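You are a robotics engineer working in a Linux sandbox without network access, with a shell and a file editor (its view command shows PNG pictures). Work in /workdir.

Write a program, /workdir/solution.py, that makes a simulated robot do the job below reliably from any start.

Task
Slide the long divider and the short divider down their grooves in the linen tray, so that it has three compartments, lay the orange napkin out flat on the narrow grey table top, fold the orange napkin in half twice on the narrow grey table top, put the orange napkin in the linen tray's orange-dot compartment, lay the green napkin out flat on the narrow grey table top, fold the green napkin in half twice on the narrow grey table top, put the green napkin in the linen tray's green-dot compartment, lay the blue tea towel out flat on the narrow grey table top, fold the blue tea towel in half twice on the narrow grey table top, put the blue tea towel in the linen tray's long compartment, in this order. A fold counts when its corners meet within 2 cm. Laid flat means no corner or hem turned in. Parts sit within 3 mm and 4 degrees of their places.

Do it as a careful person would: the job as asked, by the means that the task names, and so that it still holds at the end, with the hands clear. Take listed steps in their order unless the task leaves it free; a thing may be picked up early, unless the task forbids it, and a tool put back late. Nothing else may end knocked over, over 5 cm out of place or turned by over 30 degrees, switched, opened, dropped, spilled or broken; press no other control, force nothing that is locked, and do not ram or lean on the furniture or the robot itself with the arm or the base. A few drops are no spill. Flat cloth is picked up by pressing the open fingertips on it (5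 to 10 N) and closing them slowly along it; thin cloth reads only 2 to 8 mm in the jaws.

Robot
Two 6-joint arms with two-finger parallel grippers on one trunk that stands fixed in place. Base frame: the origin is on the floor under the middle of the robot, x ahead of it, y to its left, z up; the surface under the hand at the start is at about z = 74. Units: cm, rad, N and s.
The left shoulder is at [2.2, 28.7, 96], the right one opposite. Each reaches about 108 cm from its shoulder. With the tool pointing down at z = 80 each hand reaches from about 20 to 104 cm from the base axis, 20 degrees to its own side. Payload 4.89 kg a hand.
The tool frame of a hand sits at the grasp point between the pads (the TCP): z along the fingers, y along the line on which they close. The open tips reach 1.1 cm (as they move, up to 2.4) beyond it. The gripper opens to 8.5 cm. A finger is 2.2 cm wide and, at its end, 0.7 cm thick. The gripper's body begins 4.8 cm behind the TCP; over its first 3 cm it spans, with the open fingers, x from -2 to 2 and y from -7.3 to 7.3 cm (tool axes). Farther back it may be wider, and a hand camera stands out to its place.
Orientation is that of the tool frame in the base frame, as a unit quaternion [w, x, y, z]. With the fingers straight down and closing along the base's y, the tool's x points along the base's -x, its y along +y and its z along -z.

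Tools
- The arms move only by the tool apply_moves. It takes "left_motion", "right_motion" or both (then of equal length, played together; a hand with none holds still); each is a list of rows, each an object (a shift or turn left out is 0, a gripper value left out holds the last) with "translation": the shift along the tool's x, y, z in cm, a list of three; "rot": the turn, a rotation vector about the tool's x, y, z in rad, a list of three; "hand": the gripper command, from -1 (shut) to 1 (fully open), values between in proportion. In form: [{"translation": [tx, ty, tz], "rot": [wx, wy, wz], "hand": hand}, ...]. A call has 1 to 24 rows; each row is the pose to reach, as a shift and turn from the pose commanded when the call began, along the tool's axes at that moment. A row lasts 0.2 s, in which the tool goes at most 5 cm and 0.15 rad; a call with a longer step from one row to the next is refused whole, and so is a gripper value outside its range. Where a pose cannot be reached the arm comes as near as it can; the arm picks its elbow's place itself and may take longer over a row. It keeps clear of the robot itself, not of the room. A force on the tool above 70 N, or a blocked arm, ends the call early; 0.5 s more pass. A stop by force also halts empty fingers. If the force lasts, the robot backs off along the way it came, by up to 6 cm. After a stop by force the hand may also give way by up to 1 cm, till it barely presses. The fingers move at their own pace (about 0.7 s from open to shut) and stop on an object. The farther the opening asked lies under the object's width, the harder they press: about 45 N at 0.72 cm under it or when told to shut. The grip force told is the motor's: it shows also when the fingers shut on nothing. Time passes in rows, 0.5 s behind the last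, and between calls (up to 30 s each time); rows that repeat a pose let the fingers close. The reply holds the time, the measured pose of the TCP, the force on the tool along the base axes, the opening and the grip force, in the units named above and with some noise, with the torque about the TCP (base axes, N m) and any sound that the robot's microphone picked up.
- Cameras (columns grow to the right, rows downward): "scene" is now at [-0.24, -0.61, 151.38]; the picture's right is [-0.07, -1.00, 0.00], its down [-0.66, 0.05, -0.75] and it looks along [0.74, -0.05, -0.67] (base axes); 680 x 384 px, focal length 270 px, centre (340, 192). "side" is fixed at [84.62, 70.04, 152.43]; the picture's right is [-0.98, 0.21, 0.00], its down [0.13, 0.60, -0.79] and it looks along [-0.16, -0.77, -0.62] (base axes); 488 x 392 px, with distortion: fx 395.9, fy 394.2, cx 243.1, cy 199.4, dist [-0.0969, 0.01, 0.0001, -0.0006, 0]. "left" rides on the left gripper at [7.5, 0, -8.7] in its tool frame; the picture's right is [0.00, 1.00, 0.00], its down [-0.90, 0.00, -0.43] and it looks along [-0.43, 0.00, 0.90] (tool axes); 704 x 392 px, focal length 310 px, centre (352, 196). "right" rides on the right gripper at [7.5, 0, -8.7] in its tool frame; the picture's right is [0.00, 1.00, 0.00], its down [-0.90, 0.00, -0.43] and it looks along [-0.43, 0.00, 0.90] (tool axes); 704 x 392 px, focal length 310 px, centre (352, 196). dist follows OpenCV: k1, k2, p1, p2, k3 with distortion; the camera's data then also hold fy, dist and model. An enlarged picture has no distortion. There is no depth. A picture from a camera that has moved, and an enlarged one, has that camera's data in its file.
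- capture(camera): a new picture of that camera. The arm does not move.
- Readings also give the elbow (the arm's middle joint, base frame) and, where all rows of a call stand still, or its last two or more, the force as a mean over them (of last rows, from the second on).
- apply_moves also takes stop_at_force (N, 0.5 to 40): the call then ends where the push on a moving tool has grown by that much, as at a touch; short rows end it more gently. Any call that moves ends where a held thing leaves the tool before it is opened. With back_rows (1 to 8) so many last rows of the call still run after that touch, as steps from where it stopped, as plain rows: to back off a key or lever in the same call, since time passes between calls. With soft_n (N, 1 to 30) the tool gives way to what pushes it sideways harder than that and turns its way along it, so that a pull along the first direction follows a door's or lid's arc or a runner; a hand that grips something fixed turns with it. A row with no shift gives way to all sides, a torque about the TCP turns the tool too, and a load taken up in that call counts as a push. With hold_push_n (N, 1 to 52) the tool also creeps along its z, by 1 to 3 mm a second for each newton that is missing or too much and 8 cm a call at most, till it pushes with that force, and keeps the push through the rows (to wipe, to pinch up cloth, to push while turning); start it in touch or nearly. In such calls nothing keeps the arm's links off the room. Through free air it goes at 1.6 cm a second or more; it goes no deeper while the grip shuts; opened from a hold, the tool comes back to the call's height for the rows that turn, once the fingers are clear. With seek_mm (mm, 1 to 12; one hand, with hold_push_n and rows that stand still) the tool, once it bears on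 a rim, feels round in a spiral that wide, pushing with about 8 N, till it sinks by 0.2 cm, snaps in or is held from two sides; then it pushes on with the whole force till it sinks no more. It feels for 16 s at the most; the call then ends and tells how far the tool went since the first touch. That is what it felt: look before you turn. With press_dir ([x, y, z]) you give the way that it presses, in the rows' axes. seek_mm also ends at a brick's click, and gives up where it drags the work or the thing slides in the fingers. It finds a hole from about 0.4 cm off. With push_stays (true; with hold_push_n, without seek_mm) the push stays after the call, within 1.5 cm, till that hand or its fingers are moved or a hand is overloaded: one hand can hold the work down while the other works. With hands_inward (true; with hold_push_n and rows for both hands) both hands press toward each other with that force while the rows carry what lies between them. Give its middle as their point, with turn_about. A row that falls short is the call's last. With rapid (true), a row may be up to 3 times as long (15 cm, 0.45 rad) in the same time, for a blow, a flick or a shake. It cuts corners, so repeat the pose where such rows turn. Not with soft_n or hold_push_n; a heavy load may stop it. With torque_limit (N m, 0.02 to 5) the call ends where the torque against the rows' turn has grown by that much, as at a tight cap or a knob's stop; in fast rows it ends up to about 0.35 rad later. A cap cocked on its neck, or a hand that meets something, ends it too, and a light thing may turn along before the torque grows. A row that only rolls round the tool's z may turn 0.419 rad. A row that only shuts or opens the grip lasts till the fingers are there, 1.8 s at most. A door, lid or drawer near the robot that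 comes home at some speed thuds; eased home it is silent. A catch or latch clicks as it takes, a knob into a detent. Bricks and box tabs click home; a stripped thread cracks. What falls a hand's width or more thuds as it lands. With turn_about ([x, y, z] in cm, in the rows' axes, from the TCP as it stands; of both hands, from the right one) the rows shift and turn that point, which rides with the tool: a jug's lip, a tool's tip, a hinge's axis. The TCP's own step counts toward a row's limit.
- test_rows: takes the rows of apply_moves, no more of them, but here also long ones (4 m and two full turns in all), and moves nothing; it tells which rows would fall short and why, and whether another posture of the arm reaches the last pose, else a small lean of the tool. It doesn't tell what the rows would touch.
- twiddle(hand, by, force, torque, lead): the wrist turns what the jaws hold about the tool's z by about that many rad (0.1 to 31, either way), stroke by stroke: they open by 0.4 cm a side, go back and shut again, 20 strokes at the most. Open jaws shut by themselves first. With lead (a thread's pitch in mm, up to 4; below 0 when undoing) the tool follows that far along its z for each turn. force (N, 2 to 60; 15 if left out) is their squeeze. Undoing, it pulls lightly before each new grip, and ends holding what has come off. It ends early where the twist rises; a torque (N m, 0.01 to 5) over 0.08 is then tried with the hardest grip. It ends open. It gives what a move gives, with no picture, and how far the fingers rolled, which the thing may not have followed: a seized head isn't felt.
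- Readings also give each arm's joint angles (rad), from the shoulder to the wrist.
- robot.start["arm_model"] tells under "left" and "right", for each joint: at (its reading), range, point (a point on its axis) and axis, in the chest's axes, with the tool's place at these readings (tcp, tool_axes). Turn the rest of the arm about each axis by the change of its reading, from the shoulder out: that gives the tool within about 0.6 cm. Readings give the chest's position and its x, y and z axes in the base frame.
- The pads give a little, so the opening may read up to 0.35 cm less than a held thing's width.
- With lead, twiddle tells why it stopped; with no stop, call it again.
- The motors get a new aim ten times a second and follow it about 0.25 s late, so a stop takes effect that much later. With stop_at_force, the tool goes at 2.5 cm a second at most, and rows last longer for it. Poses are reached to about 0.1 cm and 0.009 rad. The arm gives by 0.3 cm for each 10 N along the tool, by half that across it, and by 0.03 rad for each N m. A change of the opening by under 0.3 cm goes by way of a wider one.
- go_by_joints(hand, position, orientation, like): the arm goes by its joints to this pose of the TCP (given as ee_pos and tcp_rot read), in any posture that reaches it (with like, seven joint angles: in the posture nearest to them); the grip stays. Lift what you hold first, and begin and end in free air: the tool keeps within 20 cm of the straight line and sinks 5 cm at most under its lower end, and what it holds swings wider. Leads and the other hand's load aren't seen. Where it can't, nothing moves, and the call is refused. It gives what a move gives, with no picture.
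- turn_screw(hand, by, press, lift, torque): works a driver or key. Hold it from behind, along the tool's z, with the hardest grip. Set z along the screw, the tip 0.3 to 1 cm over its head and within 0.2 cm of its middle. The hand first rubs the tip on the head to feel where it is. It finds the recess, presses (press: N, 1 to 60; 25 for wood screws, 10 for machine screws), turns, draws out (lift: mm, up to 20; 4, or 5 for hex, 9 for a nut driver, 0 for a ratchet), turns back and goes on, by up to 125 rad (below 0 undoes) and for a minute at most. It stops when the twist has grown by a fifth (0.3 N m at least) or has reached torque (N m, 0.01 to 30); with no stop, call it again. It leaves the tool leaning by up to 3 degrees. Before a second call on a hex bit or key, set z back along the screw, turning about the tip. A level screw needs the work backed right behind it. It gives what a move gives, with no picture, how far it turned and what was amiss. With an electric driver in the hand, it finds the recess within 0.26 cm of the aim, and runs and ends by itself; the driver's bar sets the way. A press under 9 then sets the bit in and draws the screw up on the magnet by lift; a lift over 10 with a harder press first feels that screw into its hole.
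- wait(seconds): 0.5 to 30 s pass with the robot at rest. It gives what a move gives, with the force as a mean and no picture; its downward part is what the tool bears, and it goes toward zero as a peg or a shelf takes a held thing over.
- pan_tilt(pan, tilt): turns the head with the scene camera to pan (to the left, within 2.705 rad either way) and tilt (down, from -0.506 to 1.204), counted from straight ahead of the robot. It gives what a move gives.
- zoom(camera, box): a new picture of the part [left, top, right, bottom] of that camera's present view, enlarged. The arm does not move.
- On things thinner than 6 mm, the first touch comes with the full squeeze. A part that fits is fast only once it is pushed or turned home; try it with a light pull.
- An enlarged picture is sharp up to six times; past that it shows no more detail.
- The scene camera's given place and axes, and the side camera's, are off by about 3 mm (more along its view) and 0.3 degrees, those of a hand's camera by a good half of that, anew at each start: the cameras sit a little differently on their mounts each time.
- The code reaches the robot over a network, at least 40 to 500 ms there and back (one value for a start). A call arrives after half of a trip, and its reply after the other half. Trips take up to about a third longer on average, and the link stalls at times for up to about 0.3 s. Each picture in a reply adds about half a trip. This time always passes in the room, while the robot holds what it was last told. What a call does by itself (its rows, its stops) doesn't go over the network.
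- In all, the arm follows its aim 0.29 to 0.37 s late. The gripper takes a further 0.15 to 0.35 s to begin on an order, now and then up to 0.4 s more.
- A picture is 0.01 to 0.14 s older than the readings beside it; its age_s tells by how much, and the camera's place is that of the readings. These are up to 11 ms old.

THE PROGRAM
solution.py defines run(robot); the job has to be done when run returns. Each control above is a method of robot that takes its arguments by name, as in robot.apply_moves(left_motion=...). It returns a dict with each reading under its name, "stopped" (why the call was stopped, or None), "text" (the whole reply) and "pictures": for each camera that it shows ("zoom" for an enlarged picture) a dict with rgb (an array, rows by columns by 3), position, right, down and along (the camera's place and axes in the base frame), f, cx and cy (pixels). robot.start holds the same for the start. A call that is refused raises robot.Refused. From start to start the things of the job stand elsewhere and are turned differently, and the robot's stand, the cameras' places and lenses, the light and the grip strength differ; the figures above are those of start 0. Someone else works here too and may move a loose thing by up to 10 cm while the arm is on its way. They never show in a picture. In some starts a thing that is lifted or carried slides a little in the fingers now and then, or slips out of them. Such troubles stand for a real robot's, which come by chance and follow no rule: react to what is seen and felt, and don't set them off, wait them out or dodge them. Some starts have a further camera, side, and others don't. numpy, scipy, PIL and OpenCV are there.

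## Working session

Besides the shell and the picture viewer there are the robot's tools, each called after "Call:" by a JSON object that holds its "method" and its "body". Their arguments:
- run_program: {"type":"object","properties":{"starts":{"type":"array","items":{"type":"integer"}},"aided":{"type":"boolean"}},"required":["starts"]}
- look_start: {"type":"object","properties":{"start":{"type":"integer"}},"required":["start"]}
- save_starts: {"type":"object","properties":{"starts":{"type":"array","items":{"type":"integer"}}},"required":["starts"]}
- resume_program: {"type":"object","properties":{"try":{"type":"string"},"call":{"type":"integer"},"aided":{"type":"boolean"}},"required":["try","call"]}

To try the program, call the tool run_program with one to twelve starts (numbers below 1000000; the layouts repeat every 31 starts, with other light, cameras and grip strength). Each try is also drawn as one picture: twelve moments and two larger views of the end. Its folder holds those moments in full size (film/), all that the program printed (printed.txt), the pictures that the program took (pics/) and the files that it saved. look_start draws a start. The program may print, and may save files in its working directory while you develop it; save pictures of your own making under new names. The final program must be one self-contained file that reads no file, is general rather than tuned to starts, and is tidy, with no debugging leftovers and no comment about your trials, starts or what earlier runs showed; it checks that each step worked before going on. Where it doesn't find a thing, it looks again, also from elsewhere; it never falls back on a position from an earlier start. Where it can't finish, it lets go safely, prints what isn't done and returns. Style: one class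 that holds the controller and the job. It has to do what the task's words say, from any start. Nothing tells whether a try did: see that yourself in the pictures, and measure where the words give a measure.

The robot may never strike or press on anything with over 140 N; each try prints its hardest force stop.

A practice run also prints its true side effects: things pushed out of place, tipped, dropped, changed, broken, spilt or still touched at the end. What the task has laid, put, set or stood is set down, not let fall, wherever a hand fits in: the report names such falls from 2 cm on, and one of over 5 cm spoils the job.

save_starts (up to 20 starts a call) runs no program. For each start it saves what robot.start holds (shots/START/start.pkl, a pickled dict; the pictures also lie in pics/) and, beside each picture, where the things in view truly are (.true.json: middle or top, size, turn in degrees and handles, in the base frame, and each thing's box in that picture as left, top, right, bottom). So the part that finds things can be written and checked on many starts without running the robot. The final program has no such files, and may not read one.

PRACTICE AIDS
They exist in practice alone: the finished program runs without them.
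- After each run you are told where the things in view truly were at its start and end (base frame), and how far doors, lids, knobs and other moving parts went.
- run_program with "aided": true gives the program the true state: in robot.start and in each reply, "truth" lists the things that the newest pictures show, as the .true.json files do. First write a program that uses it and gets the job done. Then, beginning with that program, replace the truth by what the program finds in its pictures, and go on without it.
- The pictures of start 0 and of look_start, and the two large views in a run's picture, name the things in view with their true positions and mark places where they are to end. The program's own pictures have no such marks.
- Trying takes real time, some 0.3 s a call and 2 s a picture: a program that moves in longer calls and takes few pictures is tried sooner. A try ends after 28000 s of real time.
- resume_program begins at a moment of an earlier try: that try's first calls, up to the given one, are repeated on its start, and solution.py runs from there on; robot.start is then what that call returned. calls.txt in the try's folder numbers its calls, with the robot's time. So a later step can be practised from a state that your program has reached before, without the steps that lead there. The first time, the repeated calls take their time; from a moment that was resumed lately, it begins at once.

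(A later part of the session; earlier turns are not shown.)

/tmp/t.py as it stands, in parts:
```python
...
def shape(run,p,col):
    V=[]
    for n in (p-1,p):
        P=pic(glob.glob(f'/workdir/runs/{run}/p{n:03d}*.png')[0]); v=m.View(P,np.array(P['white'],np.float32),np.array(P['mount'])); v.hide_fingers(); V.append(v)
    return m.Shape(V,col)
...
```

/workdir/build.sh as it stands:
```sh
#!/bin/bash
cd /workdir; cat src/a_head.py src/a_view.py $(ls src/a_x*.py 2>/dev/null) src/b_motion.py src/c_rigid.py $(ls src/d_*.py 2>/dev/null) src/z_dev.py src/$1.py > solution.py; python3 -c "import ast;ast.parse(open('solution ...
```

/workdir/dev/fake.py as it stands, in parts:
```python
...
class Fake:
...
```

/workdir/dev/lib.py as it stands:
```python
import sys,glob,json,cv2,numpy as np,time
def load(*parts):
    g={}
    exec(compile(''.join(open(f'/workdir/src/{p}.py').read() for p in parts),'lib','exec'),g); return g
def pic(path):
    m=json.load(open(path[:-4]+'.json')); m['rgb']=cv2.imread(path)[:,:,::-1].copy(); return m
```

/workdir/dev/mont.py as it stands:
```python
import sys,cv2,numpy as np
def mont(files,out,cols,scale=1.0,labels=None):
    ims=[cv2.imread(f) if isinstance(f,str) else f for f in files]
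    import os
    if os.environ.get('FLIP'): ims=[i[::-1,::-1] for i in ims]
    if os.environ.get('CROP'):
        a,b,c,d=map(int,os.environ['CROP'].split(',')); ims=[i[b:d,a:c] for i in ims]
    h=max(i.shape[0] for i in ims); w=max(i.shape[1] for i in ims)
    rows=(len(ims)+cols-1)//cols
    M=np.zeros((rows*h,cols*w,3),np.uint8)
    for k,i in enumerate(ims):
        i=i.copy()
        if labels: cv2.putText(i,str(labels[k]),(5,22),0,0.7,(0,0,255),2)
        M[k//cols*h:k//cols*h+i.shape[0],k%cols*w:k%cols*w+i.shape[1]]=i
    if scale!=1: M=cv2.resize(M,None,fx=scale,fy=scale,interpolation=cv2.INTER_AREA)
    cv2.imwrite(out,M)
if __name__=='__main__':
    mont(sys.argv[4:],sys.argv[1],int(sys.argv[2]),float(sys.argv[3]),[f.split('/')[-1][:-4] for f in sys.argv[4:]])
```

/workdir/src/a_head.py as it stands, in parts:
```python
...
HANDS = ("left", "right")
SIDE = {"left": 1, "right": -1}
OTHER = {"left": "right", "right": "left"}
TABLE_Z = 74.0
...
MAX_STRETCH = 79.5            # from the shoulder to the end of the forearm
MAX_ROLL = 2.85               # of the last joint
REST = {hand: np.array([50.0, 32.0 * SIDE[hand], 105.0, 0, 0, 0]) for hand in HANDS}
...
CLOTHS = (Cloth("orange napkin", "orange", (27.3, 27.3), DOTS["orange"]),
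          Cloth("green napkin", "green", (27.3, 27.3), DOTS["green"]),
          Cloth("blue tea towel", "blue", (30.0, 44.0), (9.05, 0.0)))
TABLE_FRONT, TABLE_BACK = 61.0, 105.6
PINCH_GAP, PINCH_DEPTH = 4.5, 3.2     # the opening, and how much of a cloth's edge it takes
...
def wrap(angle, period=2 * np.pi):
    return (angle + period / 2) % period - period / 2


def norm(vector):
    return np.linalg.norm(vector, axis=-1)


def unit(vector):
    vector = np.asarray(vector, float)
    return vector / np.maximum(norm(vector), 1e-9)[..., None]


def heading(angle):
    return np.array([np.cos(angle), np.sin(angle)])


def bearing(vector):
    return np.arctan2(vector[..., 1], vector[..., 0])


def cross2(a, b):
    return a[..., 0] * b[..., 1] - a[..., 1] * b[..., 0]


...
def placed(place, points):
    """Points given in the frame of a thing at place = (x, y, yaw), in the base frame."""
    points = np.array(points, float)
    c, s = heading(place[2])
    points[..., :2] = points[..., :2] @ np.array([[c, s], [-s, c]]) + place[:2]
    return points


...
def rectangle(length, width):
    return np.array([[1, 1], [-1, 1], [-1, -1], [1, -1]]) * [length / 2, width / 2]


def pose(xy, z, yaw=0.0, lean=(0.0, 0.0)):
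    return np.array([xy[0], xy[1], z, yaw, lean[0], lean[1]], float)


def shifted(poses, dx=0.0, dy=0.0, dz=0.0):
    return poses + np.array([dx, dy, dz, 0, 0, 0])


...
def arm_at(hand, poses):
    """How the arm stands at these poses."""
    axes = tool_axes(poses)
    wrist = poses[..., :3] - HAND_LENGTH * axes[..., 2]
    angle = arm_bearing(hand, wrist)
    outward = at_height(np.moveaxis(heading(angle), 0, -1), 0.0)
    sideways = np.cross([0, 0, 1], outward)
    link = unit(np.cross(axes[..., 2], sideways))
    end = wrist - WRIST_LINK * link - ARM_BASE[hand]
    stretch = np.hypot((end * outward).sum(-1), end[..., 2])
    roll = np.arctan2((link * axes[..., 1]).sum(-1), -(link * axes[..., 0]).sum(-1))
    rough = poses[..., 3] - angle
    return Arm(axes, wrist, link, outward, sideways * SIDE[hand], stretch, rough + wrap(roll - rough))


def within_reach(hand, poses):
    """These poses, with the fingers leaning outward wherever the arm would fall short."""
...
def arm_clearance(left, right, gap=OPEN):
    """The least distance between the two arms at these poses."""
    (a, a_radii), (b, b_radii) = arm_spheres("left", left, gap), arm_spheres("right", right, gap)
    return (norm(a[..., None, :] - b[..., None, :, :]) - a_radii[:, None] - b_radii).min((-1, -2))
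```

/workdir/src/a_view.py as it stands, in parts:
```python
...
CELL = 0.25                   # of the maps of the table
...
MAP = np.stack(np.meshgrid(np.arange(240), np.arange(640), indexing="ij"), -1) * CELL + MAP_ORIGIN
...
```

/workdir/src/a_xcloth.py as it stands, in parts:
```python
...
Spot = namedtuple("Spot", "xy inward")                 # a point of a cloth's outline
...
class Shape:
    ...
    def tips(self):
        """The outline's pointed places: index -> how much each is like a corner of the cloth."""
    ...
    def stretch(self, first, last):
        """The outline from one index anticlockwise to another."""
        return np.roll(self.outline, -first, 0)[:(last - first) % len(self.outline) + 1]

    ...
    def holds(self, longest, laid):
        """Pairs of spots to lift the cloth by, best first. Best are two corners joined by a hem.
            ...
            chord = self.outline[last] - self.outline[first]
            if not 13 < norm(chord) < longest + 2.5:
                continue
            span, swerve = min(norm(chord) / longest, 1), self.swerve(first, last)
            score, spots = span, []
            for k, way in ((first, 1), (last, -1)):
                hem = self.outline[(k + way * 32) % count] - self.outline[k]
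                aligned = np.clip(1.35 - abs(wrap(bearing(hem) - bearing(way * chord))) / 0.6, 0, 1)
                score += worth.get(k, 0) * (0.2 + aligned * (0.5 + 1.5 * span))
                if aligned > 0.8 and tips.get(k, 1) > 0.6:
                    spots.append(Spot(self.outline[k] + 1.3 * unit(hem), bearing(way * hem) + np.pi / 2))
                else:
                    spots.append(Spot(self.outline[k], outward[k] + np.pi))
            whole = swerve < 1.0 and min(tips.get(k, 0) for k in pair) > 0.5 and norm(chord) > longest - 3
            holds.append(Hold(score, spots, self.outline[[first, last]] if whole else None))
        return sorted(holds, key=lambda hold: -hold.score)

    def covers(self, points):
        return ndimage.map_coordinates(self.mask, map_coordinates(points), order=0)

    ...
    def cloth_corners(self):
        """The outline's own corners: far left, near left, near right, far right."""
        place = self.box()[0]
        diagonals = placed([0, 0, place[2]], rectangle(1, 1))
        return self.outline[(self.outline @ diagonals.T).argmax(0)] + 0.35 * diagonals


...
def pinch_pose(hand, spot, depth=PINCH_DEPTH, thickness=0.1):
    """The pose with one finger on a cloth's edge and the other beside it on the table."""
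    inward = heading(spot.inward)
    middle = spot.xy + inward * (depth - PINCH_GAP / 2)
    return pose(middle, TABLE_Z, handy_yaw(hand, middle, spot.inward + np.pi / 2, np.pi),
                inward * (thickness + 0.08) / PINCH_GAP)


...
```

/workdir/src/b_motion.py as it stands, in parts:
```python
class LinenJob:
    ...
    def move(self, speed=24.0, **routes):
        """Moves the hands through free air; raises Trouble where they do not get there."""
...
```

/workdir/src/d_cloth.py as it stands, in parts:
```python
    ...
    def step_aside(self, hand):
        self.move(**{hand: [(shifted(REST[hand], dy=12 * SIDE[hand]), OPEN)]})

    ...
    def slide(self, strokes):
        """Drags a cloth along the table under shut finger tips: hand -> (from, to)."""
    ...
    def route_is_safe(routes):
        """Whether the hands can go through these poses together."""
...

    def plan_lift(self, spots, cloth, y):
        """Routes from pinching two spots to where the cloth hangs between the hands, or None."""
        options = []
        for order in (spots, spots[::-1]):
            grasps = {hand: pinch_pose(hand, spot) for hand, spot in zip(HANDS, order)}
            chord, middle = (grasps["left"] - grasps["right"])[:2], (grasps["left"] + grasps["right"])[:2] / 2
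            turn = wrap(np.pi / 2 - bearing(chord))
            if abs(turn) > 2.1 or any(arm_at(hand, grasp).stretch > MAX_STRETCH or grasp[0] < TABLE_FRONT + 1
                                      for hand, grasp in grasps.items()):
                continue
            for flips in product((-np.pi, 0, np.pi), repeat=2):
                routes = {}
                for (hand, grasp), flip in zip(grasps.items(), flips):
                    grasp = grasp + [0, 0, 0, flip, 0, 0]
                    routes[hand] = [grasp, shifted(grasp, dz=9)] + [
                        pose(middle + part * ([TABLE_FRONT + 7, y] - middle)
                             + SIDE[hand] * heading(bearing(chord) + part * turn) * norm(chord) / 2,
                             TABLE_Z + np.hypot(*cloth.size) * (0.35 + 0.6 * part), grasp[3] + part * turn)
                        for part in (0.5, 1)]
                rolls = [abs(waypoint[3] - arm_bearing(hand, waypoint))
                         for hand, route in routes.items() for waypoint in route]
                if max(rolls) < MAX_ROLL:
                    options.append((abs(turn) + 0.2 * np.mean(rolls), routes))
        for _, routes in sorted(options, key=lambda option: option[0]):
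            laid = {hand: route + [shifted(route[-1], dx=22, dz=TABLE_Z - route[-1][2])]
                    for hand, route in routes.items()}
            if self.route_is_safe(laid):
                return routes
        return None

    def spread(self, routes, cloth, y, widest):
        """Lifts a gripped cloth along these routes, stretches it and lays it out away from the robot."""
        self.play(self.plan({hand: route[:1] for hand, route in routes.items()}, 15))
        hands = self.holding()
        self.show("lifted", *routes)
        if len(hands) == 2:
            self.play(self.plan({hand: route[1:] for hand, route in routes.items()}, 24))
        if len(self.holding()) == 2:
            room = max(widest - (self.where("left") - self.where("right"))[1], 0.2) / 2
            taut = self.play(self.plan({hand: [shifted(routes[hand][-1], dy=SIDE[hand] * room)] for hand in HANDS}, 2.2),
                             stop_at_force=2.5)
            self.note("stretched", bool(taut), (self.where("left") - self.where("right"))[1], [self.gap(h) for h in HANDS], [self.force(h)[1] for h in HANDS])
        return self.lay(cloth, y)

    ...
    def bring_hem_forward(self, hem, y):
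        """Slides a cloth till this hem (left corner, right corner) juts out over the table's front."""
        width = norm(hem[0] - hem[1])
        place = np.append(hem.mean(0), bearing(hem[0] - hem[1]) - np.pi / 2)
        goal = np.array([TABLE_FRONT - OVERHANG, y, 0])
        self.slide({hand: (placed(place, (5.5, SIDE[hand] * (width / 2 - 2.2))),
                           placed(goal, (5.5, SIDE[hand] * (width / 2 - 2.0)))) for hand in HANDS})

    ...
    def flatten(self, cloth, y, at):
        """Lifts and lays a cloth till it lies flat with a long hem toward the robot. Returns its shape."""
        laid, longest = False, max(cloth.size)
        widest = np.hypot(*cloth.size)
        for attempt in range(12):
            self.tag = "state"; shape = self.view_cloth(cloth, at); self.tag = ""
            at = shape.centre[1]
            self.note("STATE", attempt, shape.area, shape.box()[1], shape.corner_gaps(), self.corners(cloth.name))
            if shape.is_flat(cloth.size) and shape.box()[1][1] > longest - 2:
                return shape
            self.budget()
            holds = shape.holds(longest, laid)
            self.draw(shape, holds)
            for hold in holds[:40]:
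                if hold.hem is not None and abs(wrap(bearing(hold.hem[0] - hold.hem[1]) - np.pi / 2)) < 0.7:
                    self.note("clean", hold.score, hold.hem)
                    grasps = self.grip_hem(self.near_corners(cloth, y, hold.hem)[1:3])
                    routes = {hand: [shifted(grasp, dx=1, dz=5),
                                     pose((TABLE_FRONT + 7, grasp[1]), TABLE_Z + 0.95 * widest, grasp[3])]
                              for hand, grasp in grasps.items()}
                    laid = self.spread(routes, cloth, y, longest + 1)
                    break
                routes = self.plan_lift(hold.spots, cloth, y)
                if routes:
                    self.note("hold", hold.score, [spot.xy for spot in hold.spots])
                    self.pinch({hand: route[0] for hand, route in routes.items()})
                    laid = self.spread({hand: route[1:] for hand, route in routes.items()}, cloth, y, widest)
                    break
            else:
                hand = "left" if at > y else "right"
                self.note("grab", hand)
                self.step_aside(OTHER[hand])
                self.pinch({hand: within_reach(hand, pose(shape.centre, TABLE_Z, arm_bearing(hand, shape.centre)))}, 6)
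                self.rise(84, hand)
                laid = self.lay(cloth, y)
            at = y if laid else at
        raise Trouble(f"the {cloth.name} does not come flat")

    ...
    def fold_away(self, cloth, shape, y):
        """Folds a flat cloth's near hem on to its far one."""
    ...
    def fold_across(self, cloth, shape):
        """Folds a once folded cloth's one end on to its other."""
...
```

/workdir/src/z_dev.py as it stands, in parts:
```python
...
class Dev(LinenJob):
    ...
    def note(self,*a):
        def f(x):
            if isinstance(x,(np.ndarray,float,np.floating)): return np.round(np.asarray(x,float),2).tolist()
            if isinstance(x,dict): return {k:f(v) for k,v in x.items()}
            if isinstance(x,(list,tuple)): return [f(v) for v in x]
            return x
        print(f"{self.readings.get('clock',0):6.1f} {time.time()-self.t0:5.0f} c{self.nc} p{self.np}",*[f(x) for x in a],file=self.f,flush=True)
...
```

View /tmp/m.png

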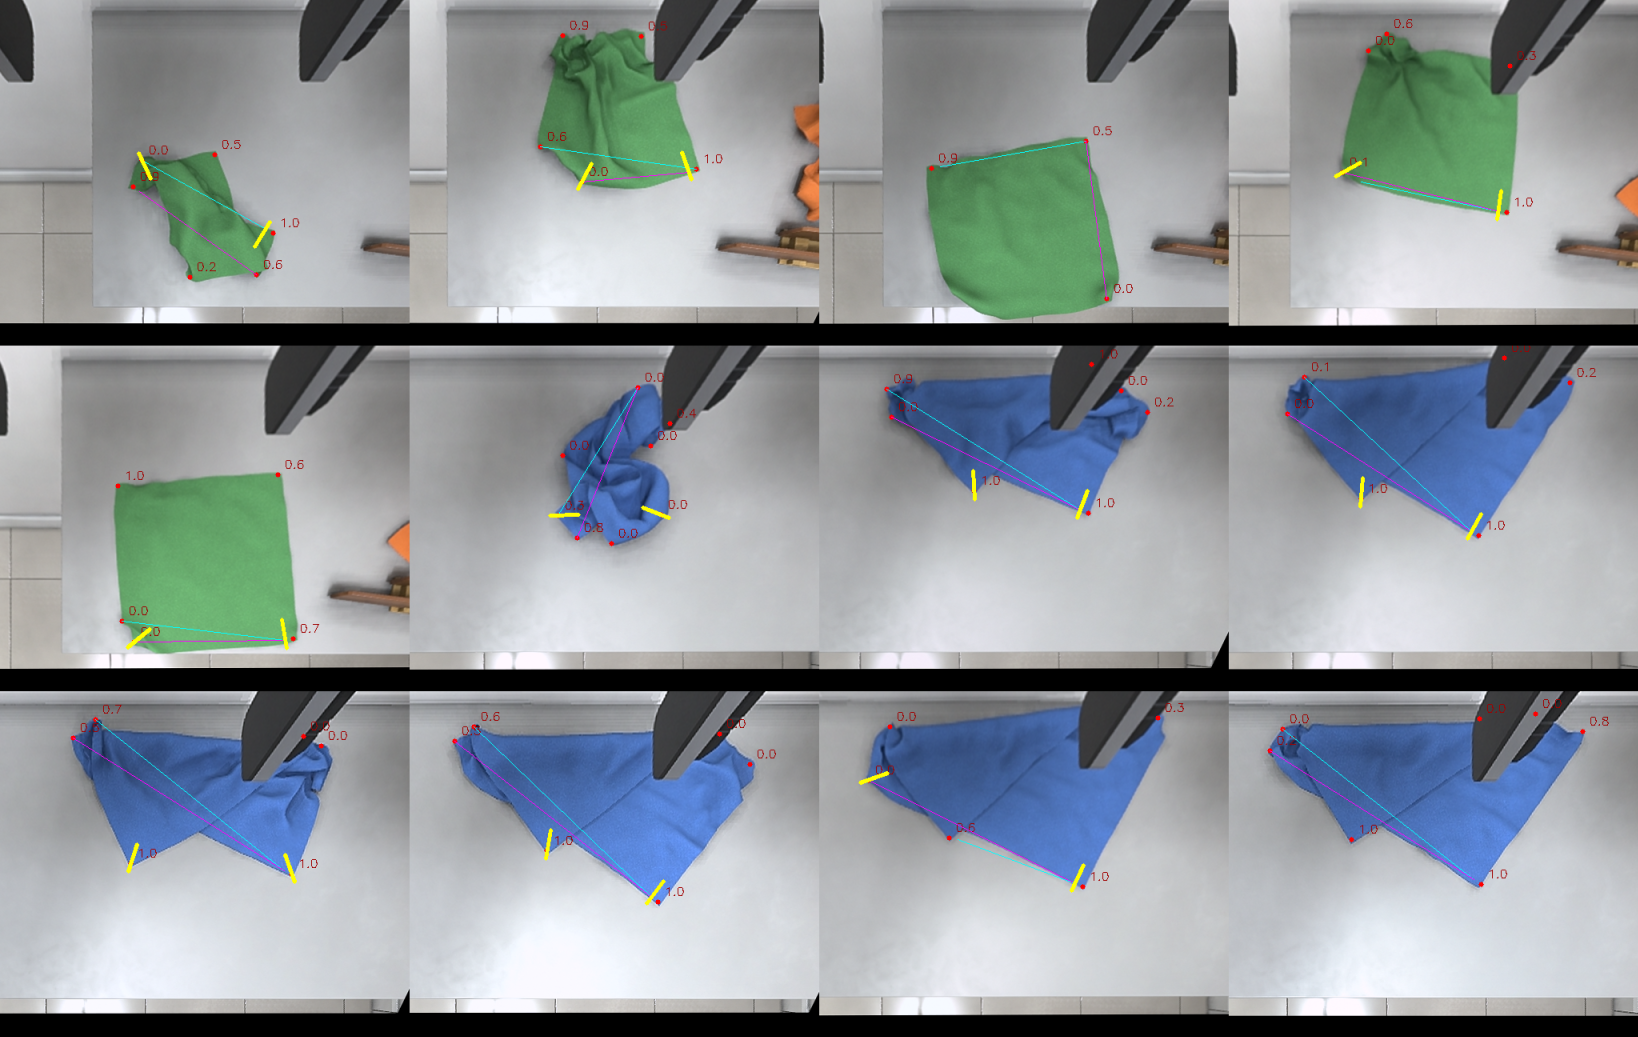

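```bash
cd /workdir; python3 - <<'EOF'
s=open('src/a_xcloth.py').read()
s=s.replace("score += worth.get(k, 0) * (0.2 + aligned * (0.5 + 1.5 * span))","score += worth.get(k, 0) * (0.3 - 0.9 * tips.get(k, 0) * laid * (1 - aligned) + aligned * (0.4 + 1.5 * span))")
s=s.replace("""                    spots.append(Spot(self.outline[k] + 1.3 * unit(hem), bearing(way * hem) + np.pi / 2))
""","""                    inset = np.clip((TABLE_FRONT + 1.2 - self.outline[k, 0]) / max(unit(hem)[0], 0.5), 1.3, 6)
                    spots.append(Spot(self.outline[k] + inset * unit(hem), bearing(way * hem) + np.pi / 2))
""")
s=s.replace("""    def covers(""","""    def leading_point(self, direction):
        \"\"\"The point well inside the cloth and on the table that lies farthest in this direction.\"\"\"
        inside = ndimage.distance_transform_edt(self.mask & (MAP[..., 0] > TABLE_FRONT) & (MAP[..., 0] < 97))
        points = MAP[inside >= min(3 / CELL, inside.max())] - self.centre
        return self.centre + points[(points @ unit(direction) - 0.7 * abs(cross2(points, unit(direction)))).argmax()]

    def covers(""")
open('src/a_xcloth.py','w').write(s)
s=open('src/d_cloth.py').read()
s=s.replace("grasp[0] < TABLE_FRONT + 1\n","grasp[0] < TABLE_FRONT + 0.4\n")
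s=s.replace("""            for hold in holds[:40]:
""","""            shift = np.array([TABLE_FRONT + 2.5 - shape.outline[:, 0].min(), y - at])
            shift[0] = min(shift[0], TABLE_BACK - 1 - shape.outline[:, 0].max())
            fussy = norm(shift) > 3 and laid and not slid
            slid = False
            for hold in [hold for hold in holds if hold.score > holds[0].score - (0.6 if fussy else 9)]:
""")
s=s.replace("""                self.note("grab", hand)
                self.step_aside(OTHER[hand])
""","""                self.note("grab", hand, fussy)
                self.step_aside(OTHER[hand])
                if fussy:
                    start = shape.leading_point(shift)
                    self.slide({hand: (start, start + shift)})
                    at, slid = y, True
                    continue
""")
s=s.replace("laid, longest = False, max(cloth.size)","laid, slid, longest = False, False, max(cloth.size)")
open('src/d_cloth.py','w').write(s)
EOF
./build.sh e11; cd /tmp; python3 - <<'EOF'
import sys; sys.argv=['x']; sys.path.insert(0,'/tmp')
from t import *
f=fake.Fake(14); b=m.Dev(f)
S=m.Spot; c=m.CLOTHS[2]
for y0 in (0,-10):
  for a,e in [((62.2,15),(88,15)),((62.2,15),(84,15)),((62.2,-15),(88,-15)),((64,-8),(90,24)),((64,8),(90,-24)),((65,-7),(65,7)),((65,0),(80,0)),((70,0),(82,10))]:
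    a=np.array(a)+[0,y0]; e=np.array(e)+[0,y0]; d=m.bearing(e-a)
    print(y0,a,e,[b.plan_lift([S(a,d+s*np.pi/2),S(e,d+s*np.pi/2)],c,y0) is not None for s in (1,-1)], b.plan_lift([S(a,d),S(e,d+np.pi)],c,y0) is not None)
# smoke test of the later steps
sh=shape('013_start293',10,'green'); c=m.CLOTHS[1]
print(sh.cloth_corners(), sh.leading_point(np.array([-1,0.])))
b.view_cloth=lambda *a:sh
b.near_corners=lambda *a:m.placed(np.array([71.5,-12,0]),m.rectangle(27,27))
b.fold_away(c,sh,-12); b.step_aside('left'); b.fold_across(c,sh); b.move(**{h:[m.shifted(m.REST[h],dx=10)] for h in m.HANDS}); b.bring_hem_forward(sh.cloth_corners()[1:3],10)
b.limit=3
try: b.flatten(c,5,5)
except m.OutOfTime: pass
print(open('log.txt').read()[-1500:])
EOF
```

```text
0 [62.2 15. ] [88 15] [False, False] False
0 [62.2 15. ] [84 15] [False, False] False
0 [ 62.2 -15. ] [ 88 -15] [False, False] False
0 [64 -8] [90 24] [False, False] True
0 [64  8] [ 90 -24] [False, False] True
0 [65 -7] [65  7] [True, True] False
0 [65  0] [80  0] [False, False] False
0 [70  0] [82 10] [False, False] False
-10 [62.2  5. ] [88  5] [False, False] False
-10 [62.2  5. ] [84  5] [False, False] False
-10 [ 62.2 -25. ] [ 88 -25] [False, False] False
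-10 [ 64 -18] [90 14] [False, False] True
-10 [64 -2] [ 90 -34] [True, True] True
-10 [ 65 -17] [65 -3] [True, True] False
-10 [ 65 -10] [ 80 -10] [False, False] False
-10 [ 70 -10] [82  0] [False, False] False
[[86.2445774  31.03018515]
 [61.26187565 28.33256515]
 [62.01149402  3.2144474 ]
 [88.00455071  5.68890829]] [64.   17.25]Traceback (most recent call last):
  File "<stdin>", line 16, in <module>
  File "/workdir/solution.py", line 1092, in flatten
    raise Trouble(f"the {cloth.name} does not come flat")
sol.Trouble: the green napkin does not come flat
```

```bash
cd /tmp; python3 - <<'EOF'
import sys; sys.argv=['x']; sys.path.insert(0,'/tmp')
from t import *
np.set_printoptions(precision=1,suppress=True,linewidth=200)
# clearance for left at a, right at a+d
for a in [(64,0),(64,15),(88,15),(88,0)]:
  print('left at',a)
  for dx in ([0,10,15,20,25] if a[0]<70 else [0,-10,-15,-20,-25]):
    row=[]
    for dy in (10,5,0,-5,-10,-15,-20):
        L=m.pose(a,74,0); R=m.pose((a[0]+dx,a[1]+dy),74,0)
        row.append(m.arm_clearance(L,R,4.5) if m.arm_at('right',R).stretch<79.5 else np.nan)
    print(dx,np.array(row))
A=m.arm_at('left',m.pose((70,0),74,0)); print(A)
EOF
```

```text
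left at (64, 0)
0 [ -9.4 -10.5 -11.   -6.   -4.    1.    6. ]
10 [-6.4 -9.2 -6.1 -2.7  1.3  5.7 10.1]
15 [-4.5 -6.7 -5.1 -1.6  2.4  6.5 10.7]
20 [ nan  nan -1.3  1.   4.3  8.  11.8]
25 [ nan  nan  nan  nan  7.4 10.5 14. ]
left at (64, 15)
0 [ -8.4  -9.9 -11.   -6.   -4.    1.    6. ]
10 [ nan  nan -5.  -1.7  1.3  5.8 10.1]
15 [ nan  nan  nan  0.4  4.5  8.  12.2]
20 [ nan  nan  nan  nan  nan 10.  13.9]
25 [nan nan nan nan nan nan nan]
left at (88, 15)
0 [nan nan nan nan nan nan  6.]
-10 [ nan  nan  nan -3.6  0.8  5.6 10.1]
-15 [ nan  nan -7.  -3.2  1.5  6.3 11.2]
-20 [ nan -2.1 -2.5 -0.2  3.5  7.9 12.5]
-25 [-1.8  2.6  2.4  4.   6.8 10.5 14.6]
left at (88, 0)
0 [nan nan nan -6. -4.  1.  6.]
-10 [-7.8 -8.6 -6.6 -2.7  1.3  5.8 10.1]
-15 [-3.7 -6.9 -5.5 -1.3  3.4  8.  12.2]
-20 [-0.3 -2.1 -1.4  1.5  5.4  9.8 14.4]
-25 [ 2.1  2.8  3.3  5.3  8.5 12.3 16.5]
Arm(axes=array([[-1.,  0.,  0.],
       [ 0.,  1.,  0.],
       [ 0.,  0., -1.]]), wrist=array([ 70. ,   0. , 100.6]), link=array([ 0.9, -0.4,  0. ]), outward=array([ 0.9, -0.4,  0. ]), sideways=array([ 0.4,  0.9, -0. ]), stretch=np.float64(65.5303450676027), roll=np.float64(-0.40480230888619606))
```

```bash
cd /workdir; python3 - <<'EOF'
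s=open('src/d_cloth.py').read()
a=s.index("    def plan_lift("); b=s.index("    def spread(")
s=s[:a]+'''    def plan_lift(self, spots, cloth, y):
        """Routes from pinching two spots to where the cloth hangs between the hands, or None."""
        options = []
        for order in (spots, spots[::-1]):
            grasps = {hand: pinch_pose(hand, spot) for hand, spot in zip(HANDS, order)}
            chord, middle = (grasps["left"] - grasps["right"])[:2], (grasps["left"] + grasps["right"])[:2] / 2
            turn = wrap(np.pi / 2 - bearing(chord))
            if abs(turn) > 2.1 or min(grasp[0] for grasp in grasps.values()) < TABLE_FRONT + 0.4:
                continue
            choices = {hand: [] for hand in HANDS}
            for hand, flip, tilt in product(HANDS, (-np.pi, 0, np.pi), (0, 0.2, -0.2, 0.4, -0.4)):
                grasp = grasps[hand] + [0, 0, 1.1 * abs(tilt), flip, *tilt * heading(grasps[hand][3])]
                route = [grasp, shifted(grasp, dz=9)] + [
                    pose(middle + part * ([TABLE_FRONT + 7, y] - middle)
                         + SIDE[hand] * heading(bearing(chord) + part * turn) * norm(chord) / 2,
                         TABLE_Z + np.hypot(*cloth.size) * (0.35 + 0.6 * part), grasp[3] + part * turn,
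                         (1 - part) * grasp[4:]) for part in (0.5, 1)]
                arm = arm_at(hand, np.array(route))
                if arm.stretch[0] < MAX_STRETCH and abs(arm.roll).max() < MAX_ROLL - 0.15:
                    choices[hand].append((3 * abs(tilt) + 0.1 * abs(arm.roll).mean(), route))
            options += [(abs(turn) + left[0] + right[0], left[1], right[1]) for left, right in product(*choices.values())]
        for _, left, right in sorted(options, key=lambda option: option[0]):
            if arm_clearance(left[0], right[0], PINCH_GAP) > 1 and self.route_is_safe({
                    hand: route + [shifted(route[-1], dx=22, dz=TABLE_Z - route[-1][2])]
                    for hand, route in zip(HANDS, (left, right))}):
                return {"left": left, "right": right}
        return None

'''+s[b:]
open('src/d_cloth.py','w').write(s)
EOF
./build.sh e11; cd /tmp; python3 - <<'EOF'
import sys; sys.argv=['x']; sys.path.insert(0,'/tmp')
from t import *
f=fake.Fake(14); b=m.Dev(f)
S=m.Spot; c=m.CLOTHS[2]
def T(r): return None if r is None else [round(float(m.norm(v[0][4:])),1) for v in r.values()]
for y0 in (0,-10):
  for a,e in [((62.2,15),(88,15)),((62.2,15),(96,15)),((62.2,-15),(88,-15)),((64,-8),(90,24)),((64,8),(90,-24)),((65,-7),(65,7)),((65,0),(80,0)),((70,0),(82,10))]:
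    a=np.array(a)+[0,y0]; e=np.array(e)+[0,y0]; d=m.bearing(e-a); t=time.time()
    print(y0,a,e,[T(b.plan_lift([S(a,d+s*np.pi/2),S(e,d+s*np.pi/2)],c,y0)) for s in (1,-1)], T(b.plan_lift([S(a,d),S(e,d+np.pi)],c,y0)),round(time.time()-t,2))
EOF
```

```text
0 [62.2 15. ] [88 15] [None, None] None 0.03
0 [62.2 15. ] [96 15] [None, None] None 0.03
0 [ 62.2 -15. ] [ 88 -15] [None, None] None 0.02
0 [64 -8] [90 24] [None, None] [0.0, 0.0] 0.01
0 [64  8] [ 90 -24] [None, None] [0.0, 0.0] 0.02
0 [65 -7] [65  7] [[0.0, 0.0], [0.0, 0.0]] None 0.04
0 [65  0] [80  0] [None, None] None 0.03
0 [70  0] [82 10] [None, None] None 0.03
-10 [62.2  5. ] [88  5] [None, None] None 0.03
-10 [62.2  5. ] [96  5] [None, None] None 0.03
-10 [ 62.2 -25. ] [ 88 -25] [None, None] None 0.03
-10 [ 64 -18] [90 14] [None, None] [0.0, 0.0] 0.02
-10 [64 -2] [ 90 -34] [[0.0, 0.0], [0.0, 0.0]] [0.0, 0.0] 0.02
-10 [ 65 -17] [65 -3] [[0.0, 0.0], [0.0, 0.0]] None 0.05
-10 [ 65 -10] [ 80 -10] [None, None] None 0.03
-10 [ 70 -10] [82  0] [None, None] None 0.03
```

```bash
cd /tmp; python3 - <<'EOF'
import sys; sys.argv=['x']; sys.path.insert(0,'/tmp')
from t import *
np.set_printoptions(precision=1,suppress=True,linewidth=200)
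f=fake.Fake(14); b=m.Dev(f)
S=m.Spot; c=m.CLOTHS[2]
def safe(routes):
    fine = np.linspace(0, 1, 6)[:, None, None]; poses={}
    for hand, route in routes.items():
        route = np.array(route)
        poses[hand] = m.within_reach(hand, (route[:-1] + fine * np.diff(route, axis=0)).transpose(1,0,2).reshape(-1, 6))
    print([np.round([r[0][3],r[-1][3]],1) for r in routes.values()],[round(abs(m.arm_at(h,p).roll).max(),1) for h,p in poses.items()],m.arm_clearance(poses['left'],poses['right'],4.5)[::3]); return False
b.route_is_safe=safe
for a,e in [((62.2,15),(88,15)),((64,-8),(90,24))]:
    a=np.array(a,float); e=np.array(e,float); d=m.bearing(e-a); print(a,e)
    n=[0]
    def s2(r):
        n[0]+=1
        return safe(r) if n[0]<5 else False
    b.route_is_safe=s2
    b.plan_lift([S(a,d-np.pi/2),S(e,d-np.pi/2)],c,0); print(n)
EOF
```

```text
[62.2 15. ] [88. 15.]
[0]
[64. -8.] [90. 24.]
[0]
```

```bash
cd /tmp; python3 - <<'EOF'
import sys; sys.argv=['x']; sys.path.insert(0,'/tmp')
from t import *
np.set_printoptions(precision=2,suppress=True,linewidth=200)
S=m.Spot
for h,p in (('left',(90,24)),('right',(64,-8)),('left',(88,15)),('right',(62.2,15))):
    g=m.pinch_pose(h,S(np.array(p,float),0.89-np.pi/2)); A=m.arm_at(h,g); print(h,g,A.stretch,A.roll)
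for r in (80,85,88,90,92): print(r,m.arm_at('left',m.pose((6+r,42),74,0)).stretch)
EOF
```

```text
left [90.74 23.4  74.    0.89  0.03 -0.03] 74.87899285990795 -0.9440647488518547
right [64.74 -8.6  74.    0.89  0.03 -0.03] 56.013951009126984 -0.5593377205891052
left [88.74 14.4  74.    0.89  0.03 -0.03] 75.30186626375524 -1.051923481792406
right [62.94 14.4  74.    0.89  0.03 -0.03] 69.05141737660743 -0.2645405756841156
80 69.02321840215764
85 74.08007568549733
88 77.11111603976119
90 79.13066992298536
92 81.14938088040006
```

```bash
cd /tmp; python3 - <<'EOF'
import sys; sys.argv=['x']; sys.path.insert(0,'/tmp')
from t import *
np.set_printoptions(precision=2,suppress=True,linewidth=200)
S=m.Spot
for p,q in (((90,24),(64,-8)),((88,15),(62.2,15))):
  d=m.bearing(np.array(p)-q)
  L=m.pinch_pose('left',S(np.array(p,float),d-np.pi/2)); R=m.pinch_pose('right',S(np.array(q,float),d-np.pi/2))
  print(L,R,m.arm_clearance(L,R,4.5))
  ch=(L-R)[:2]; print(ch,m.wrap(np.pi/2-m.bearing(ch)))
  for h,g in (('left',L),('right',R)):
    r=np.array([g,m.pose((68,20*m.SIDE[h]),125,np.pi/2),m.pose((68,20*m.SIDE[h]),125,-np.pi/2)]); print(m.arm_at(h,r).roll,m.arm_at(h,r).stretch)
EOF
```

```text
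[90.74 23.4  74.    0.89  0.03 -0.03] [64.74 -8.6  74.    0.89  0.03 -0.03] 24.5664481768954
[26. 32.] 0.6823165548747481
[-0.94  4.58  1.43] [74.88 77.79 77.79]
[-0.56 -1.43 -4.58] [56.01 77.79 77.79]
[88.   14.05 74.   -0.    0.   -0.04] [62.2  14.05 74.    0.    0.   -0.04] 3.1779005706880383
[25.8  0. ] 1.5707963267948966
[-0.16  4.58  1.43] [75.38 77.79 77.79]
[ 0.63 -1.43 -4.58] [69.17 77.79 77.79]
```

```bash
cd /workdir; sed -i 's/rough = poses\[..., 3\] - angle/rough = angle - poses[..., 3]/' src/a_head.py; ./build.sh e11; cd /tmp; python3 - <<'EOF'
import sys; sys.argv=['x']; sys.path.insert(0,'/tmp')
from t import *
f=fake.Fake(14); b=m.Dev(f)
S=m.Spot; c=m.CLOTHS[2]
def T(r): return None if r is None else [round(float(m.norm(v[0][4:])),1) for v in r.values()]
for y0 in (0,-10):
  for a,e in [((62.2,15),(88,15)),((62.2,15),(96,15)),((62.2,-15),(88,-15)),((64,-8),(90,24)),((64,8),(90,-24)),((65,-7),(65,7)),((65,0),(80,0)),((70,0),(82,10))]:
    a=np.array(a)+[0,y0]; e=np.array(e)+[0,y0]; d=m.bearing(e-a); t=time.time()
    print(y0,a,e,[T(b.plan_lift([S(a,d+s*np.pi/2),S(e,d+s*np.pi/2)],c,y0)) for s in (1,-1)], T(b.plan_lift([S(a,d),S(e,d+np.pi)],c,y0)),round(time.time()-t,2))
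EOF
```

```text
0 [62.2 15. ] [88 15] [[0.0, 0.0], [0.0, 0.0]] [0.0, 0.0] 0.03
0 [62.2 15. ] [96 15] [[0.2, 0.0], [0.2, 0.0]] None 0.03
0 [ 62.2 -15. ] [ 88 -15] [[0.0, 0.0], [0.0, 0.0]] [0.0, 0.0] 0.03
0 [64 -8] [90 24] [[0.0, 0.0], [0.0, 0.0]] [0.0, 0.0] 0.02
0 [64  8] [ 90 -24] [[0.0, 0.0], [0.0, 0.0]] [0.0, 0.0] 0.02
0 [65 -7] [65  7] [[0.0, 0.0], [0.0, 0.0]] None 0.04
0 [65  0] [80  0] [None, None] None 0.11
0 [70  0] [82 10] [[0.0, 0.0], [0.0, 0.0]] None 0.04
-10 [62.2  5. ] [88  5] [[0.0, 0.0], [0.0, 0.0]] [0.0, 0.0] 0.03
-10 [62.2  5. ] [96  5] [[0.4, 0.0], [0.4, 0.0]] None 0.03
-10 [ 62.2 -25. ] [ 88 -25] [[0.0, 0.0], [0.0, 0.0]] [0.0, 0.0] 0.03
-10 [ 64 -18] [90 14] [[0.0, 0.0], [0.0, 0.0]] [0.0, 0.0] 0.02
-10 [64 -2] [ 90 -34] [[0.0, 0.0], [0.0, 0.0]] [0.0, 0.0] 0.02
-10 [ 65 -17] [65 -3] [[0.0, 0.0], [0.0, 0.0]] None 0.05
-10 [ 65 -10] [ 80 -10] [None, None] None 0.12
-10 [ 70 -10] [82  0] [[0.0, 0.0], [0.0, 0.0]] None 0.04
```

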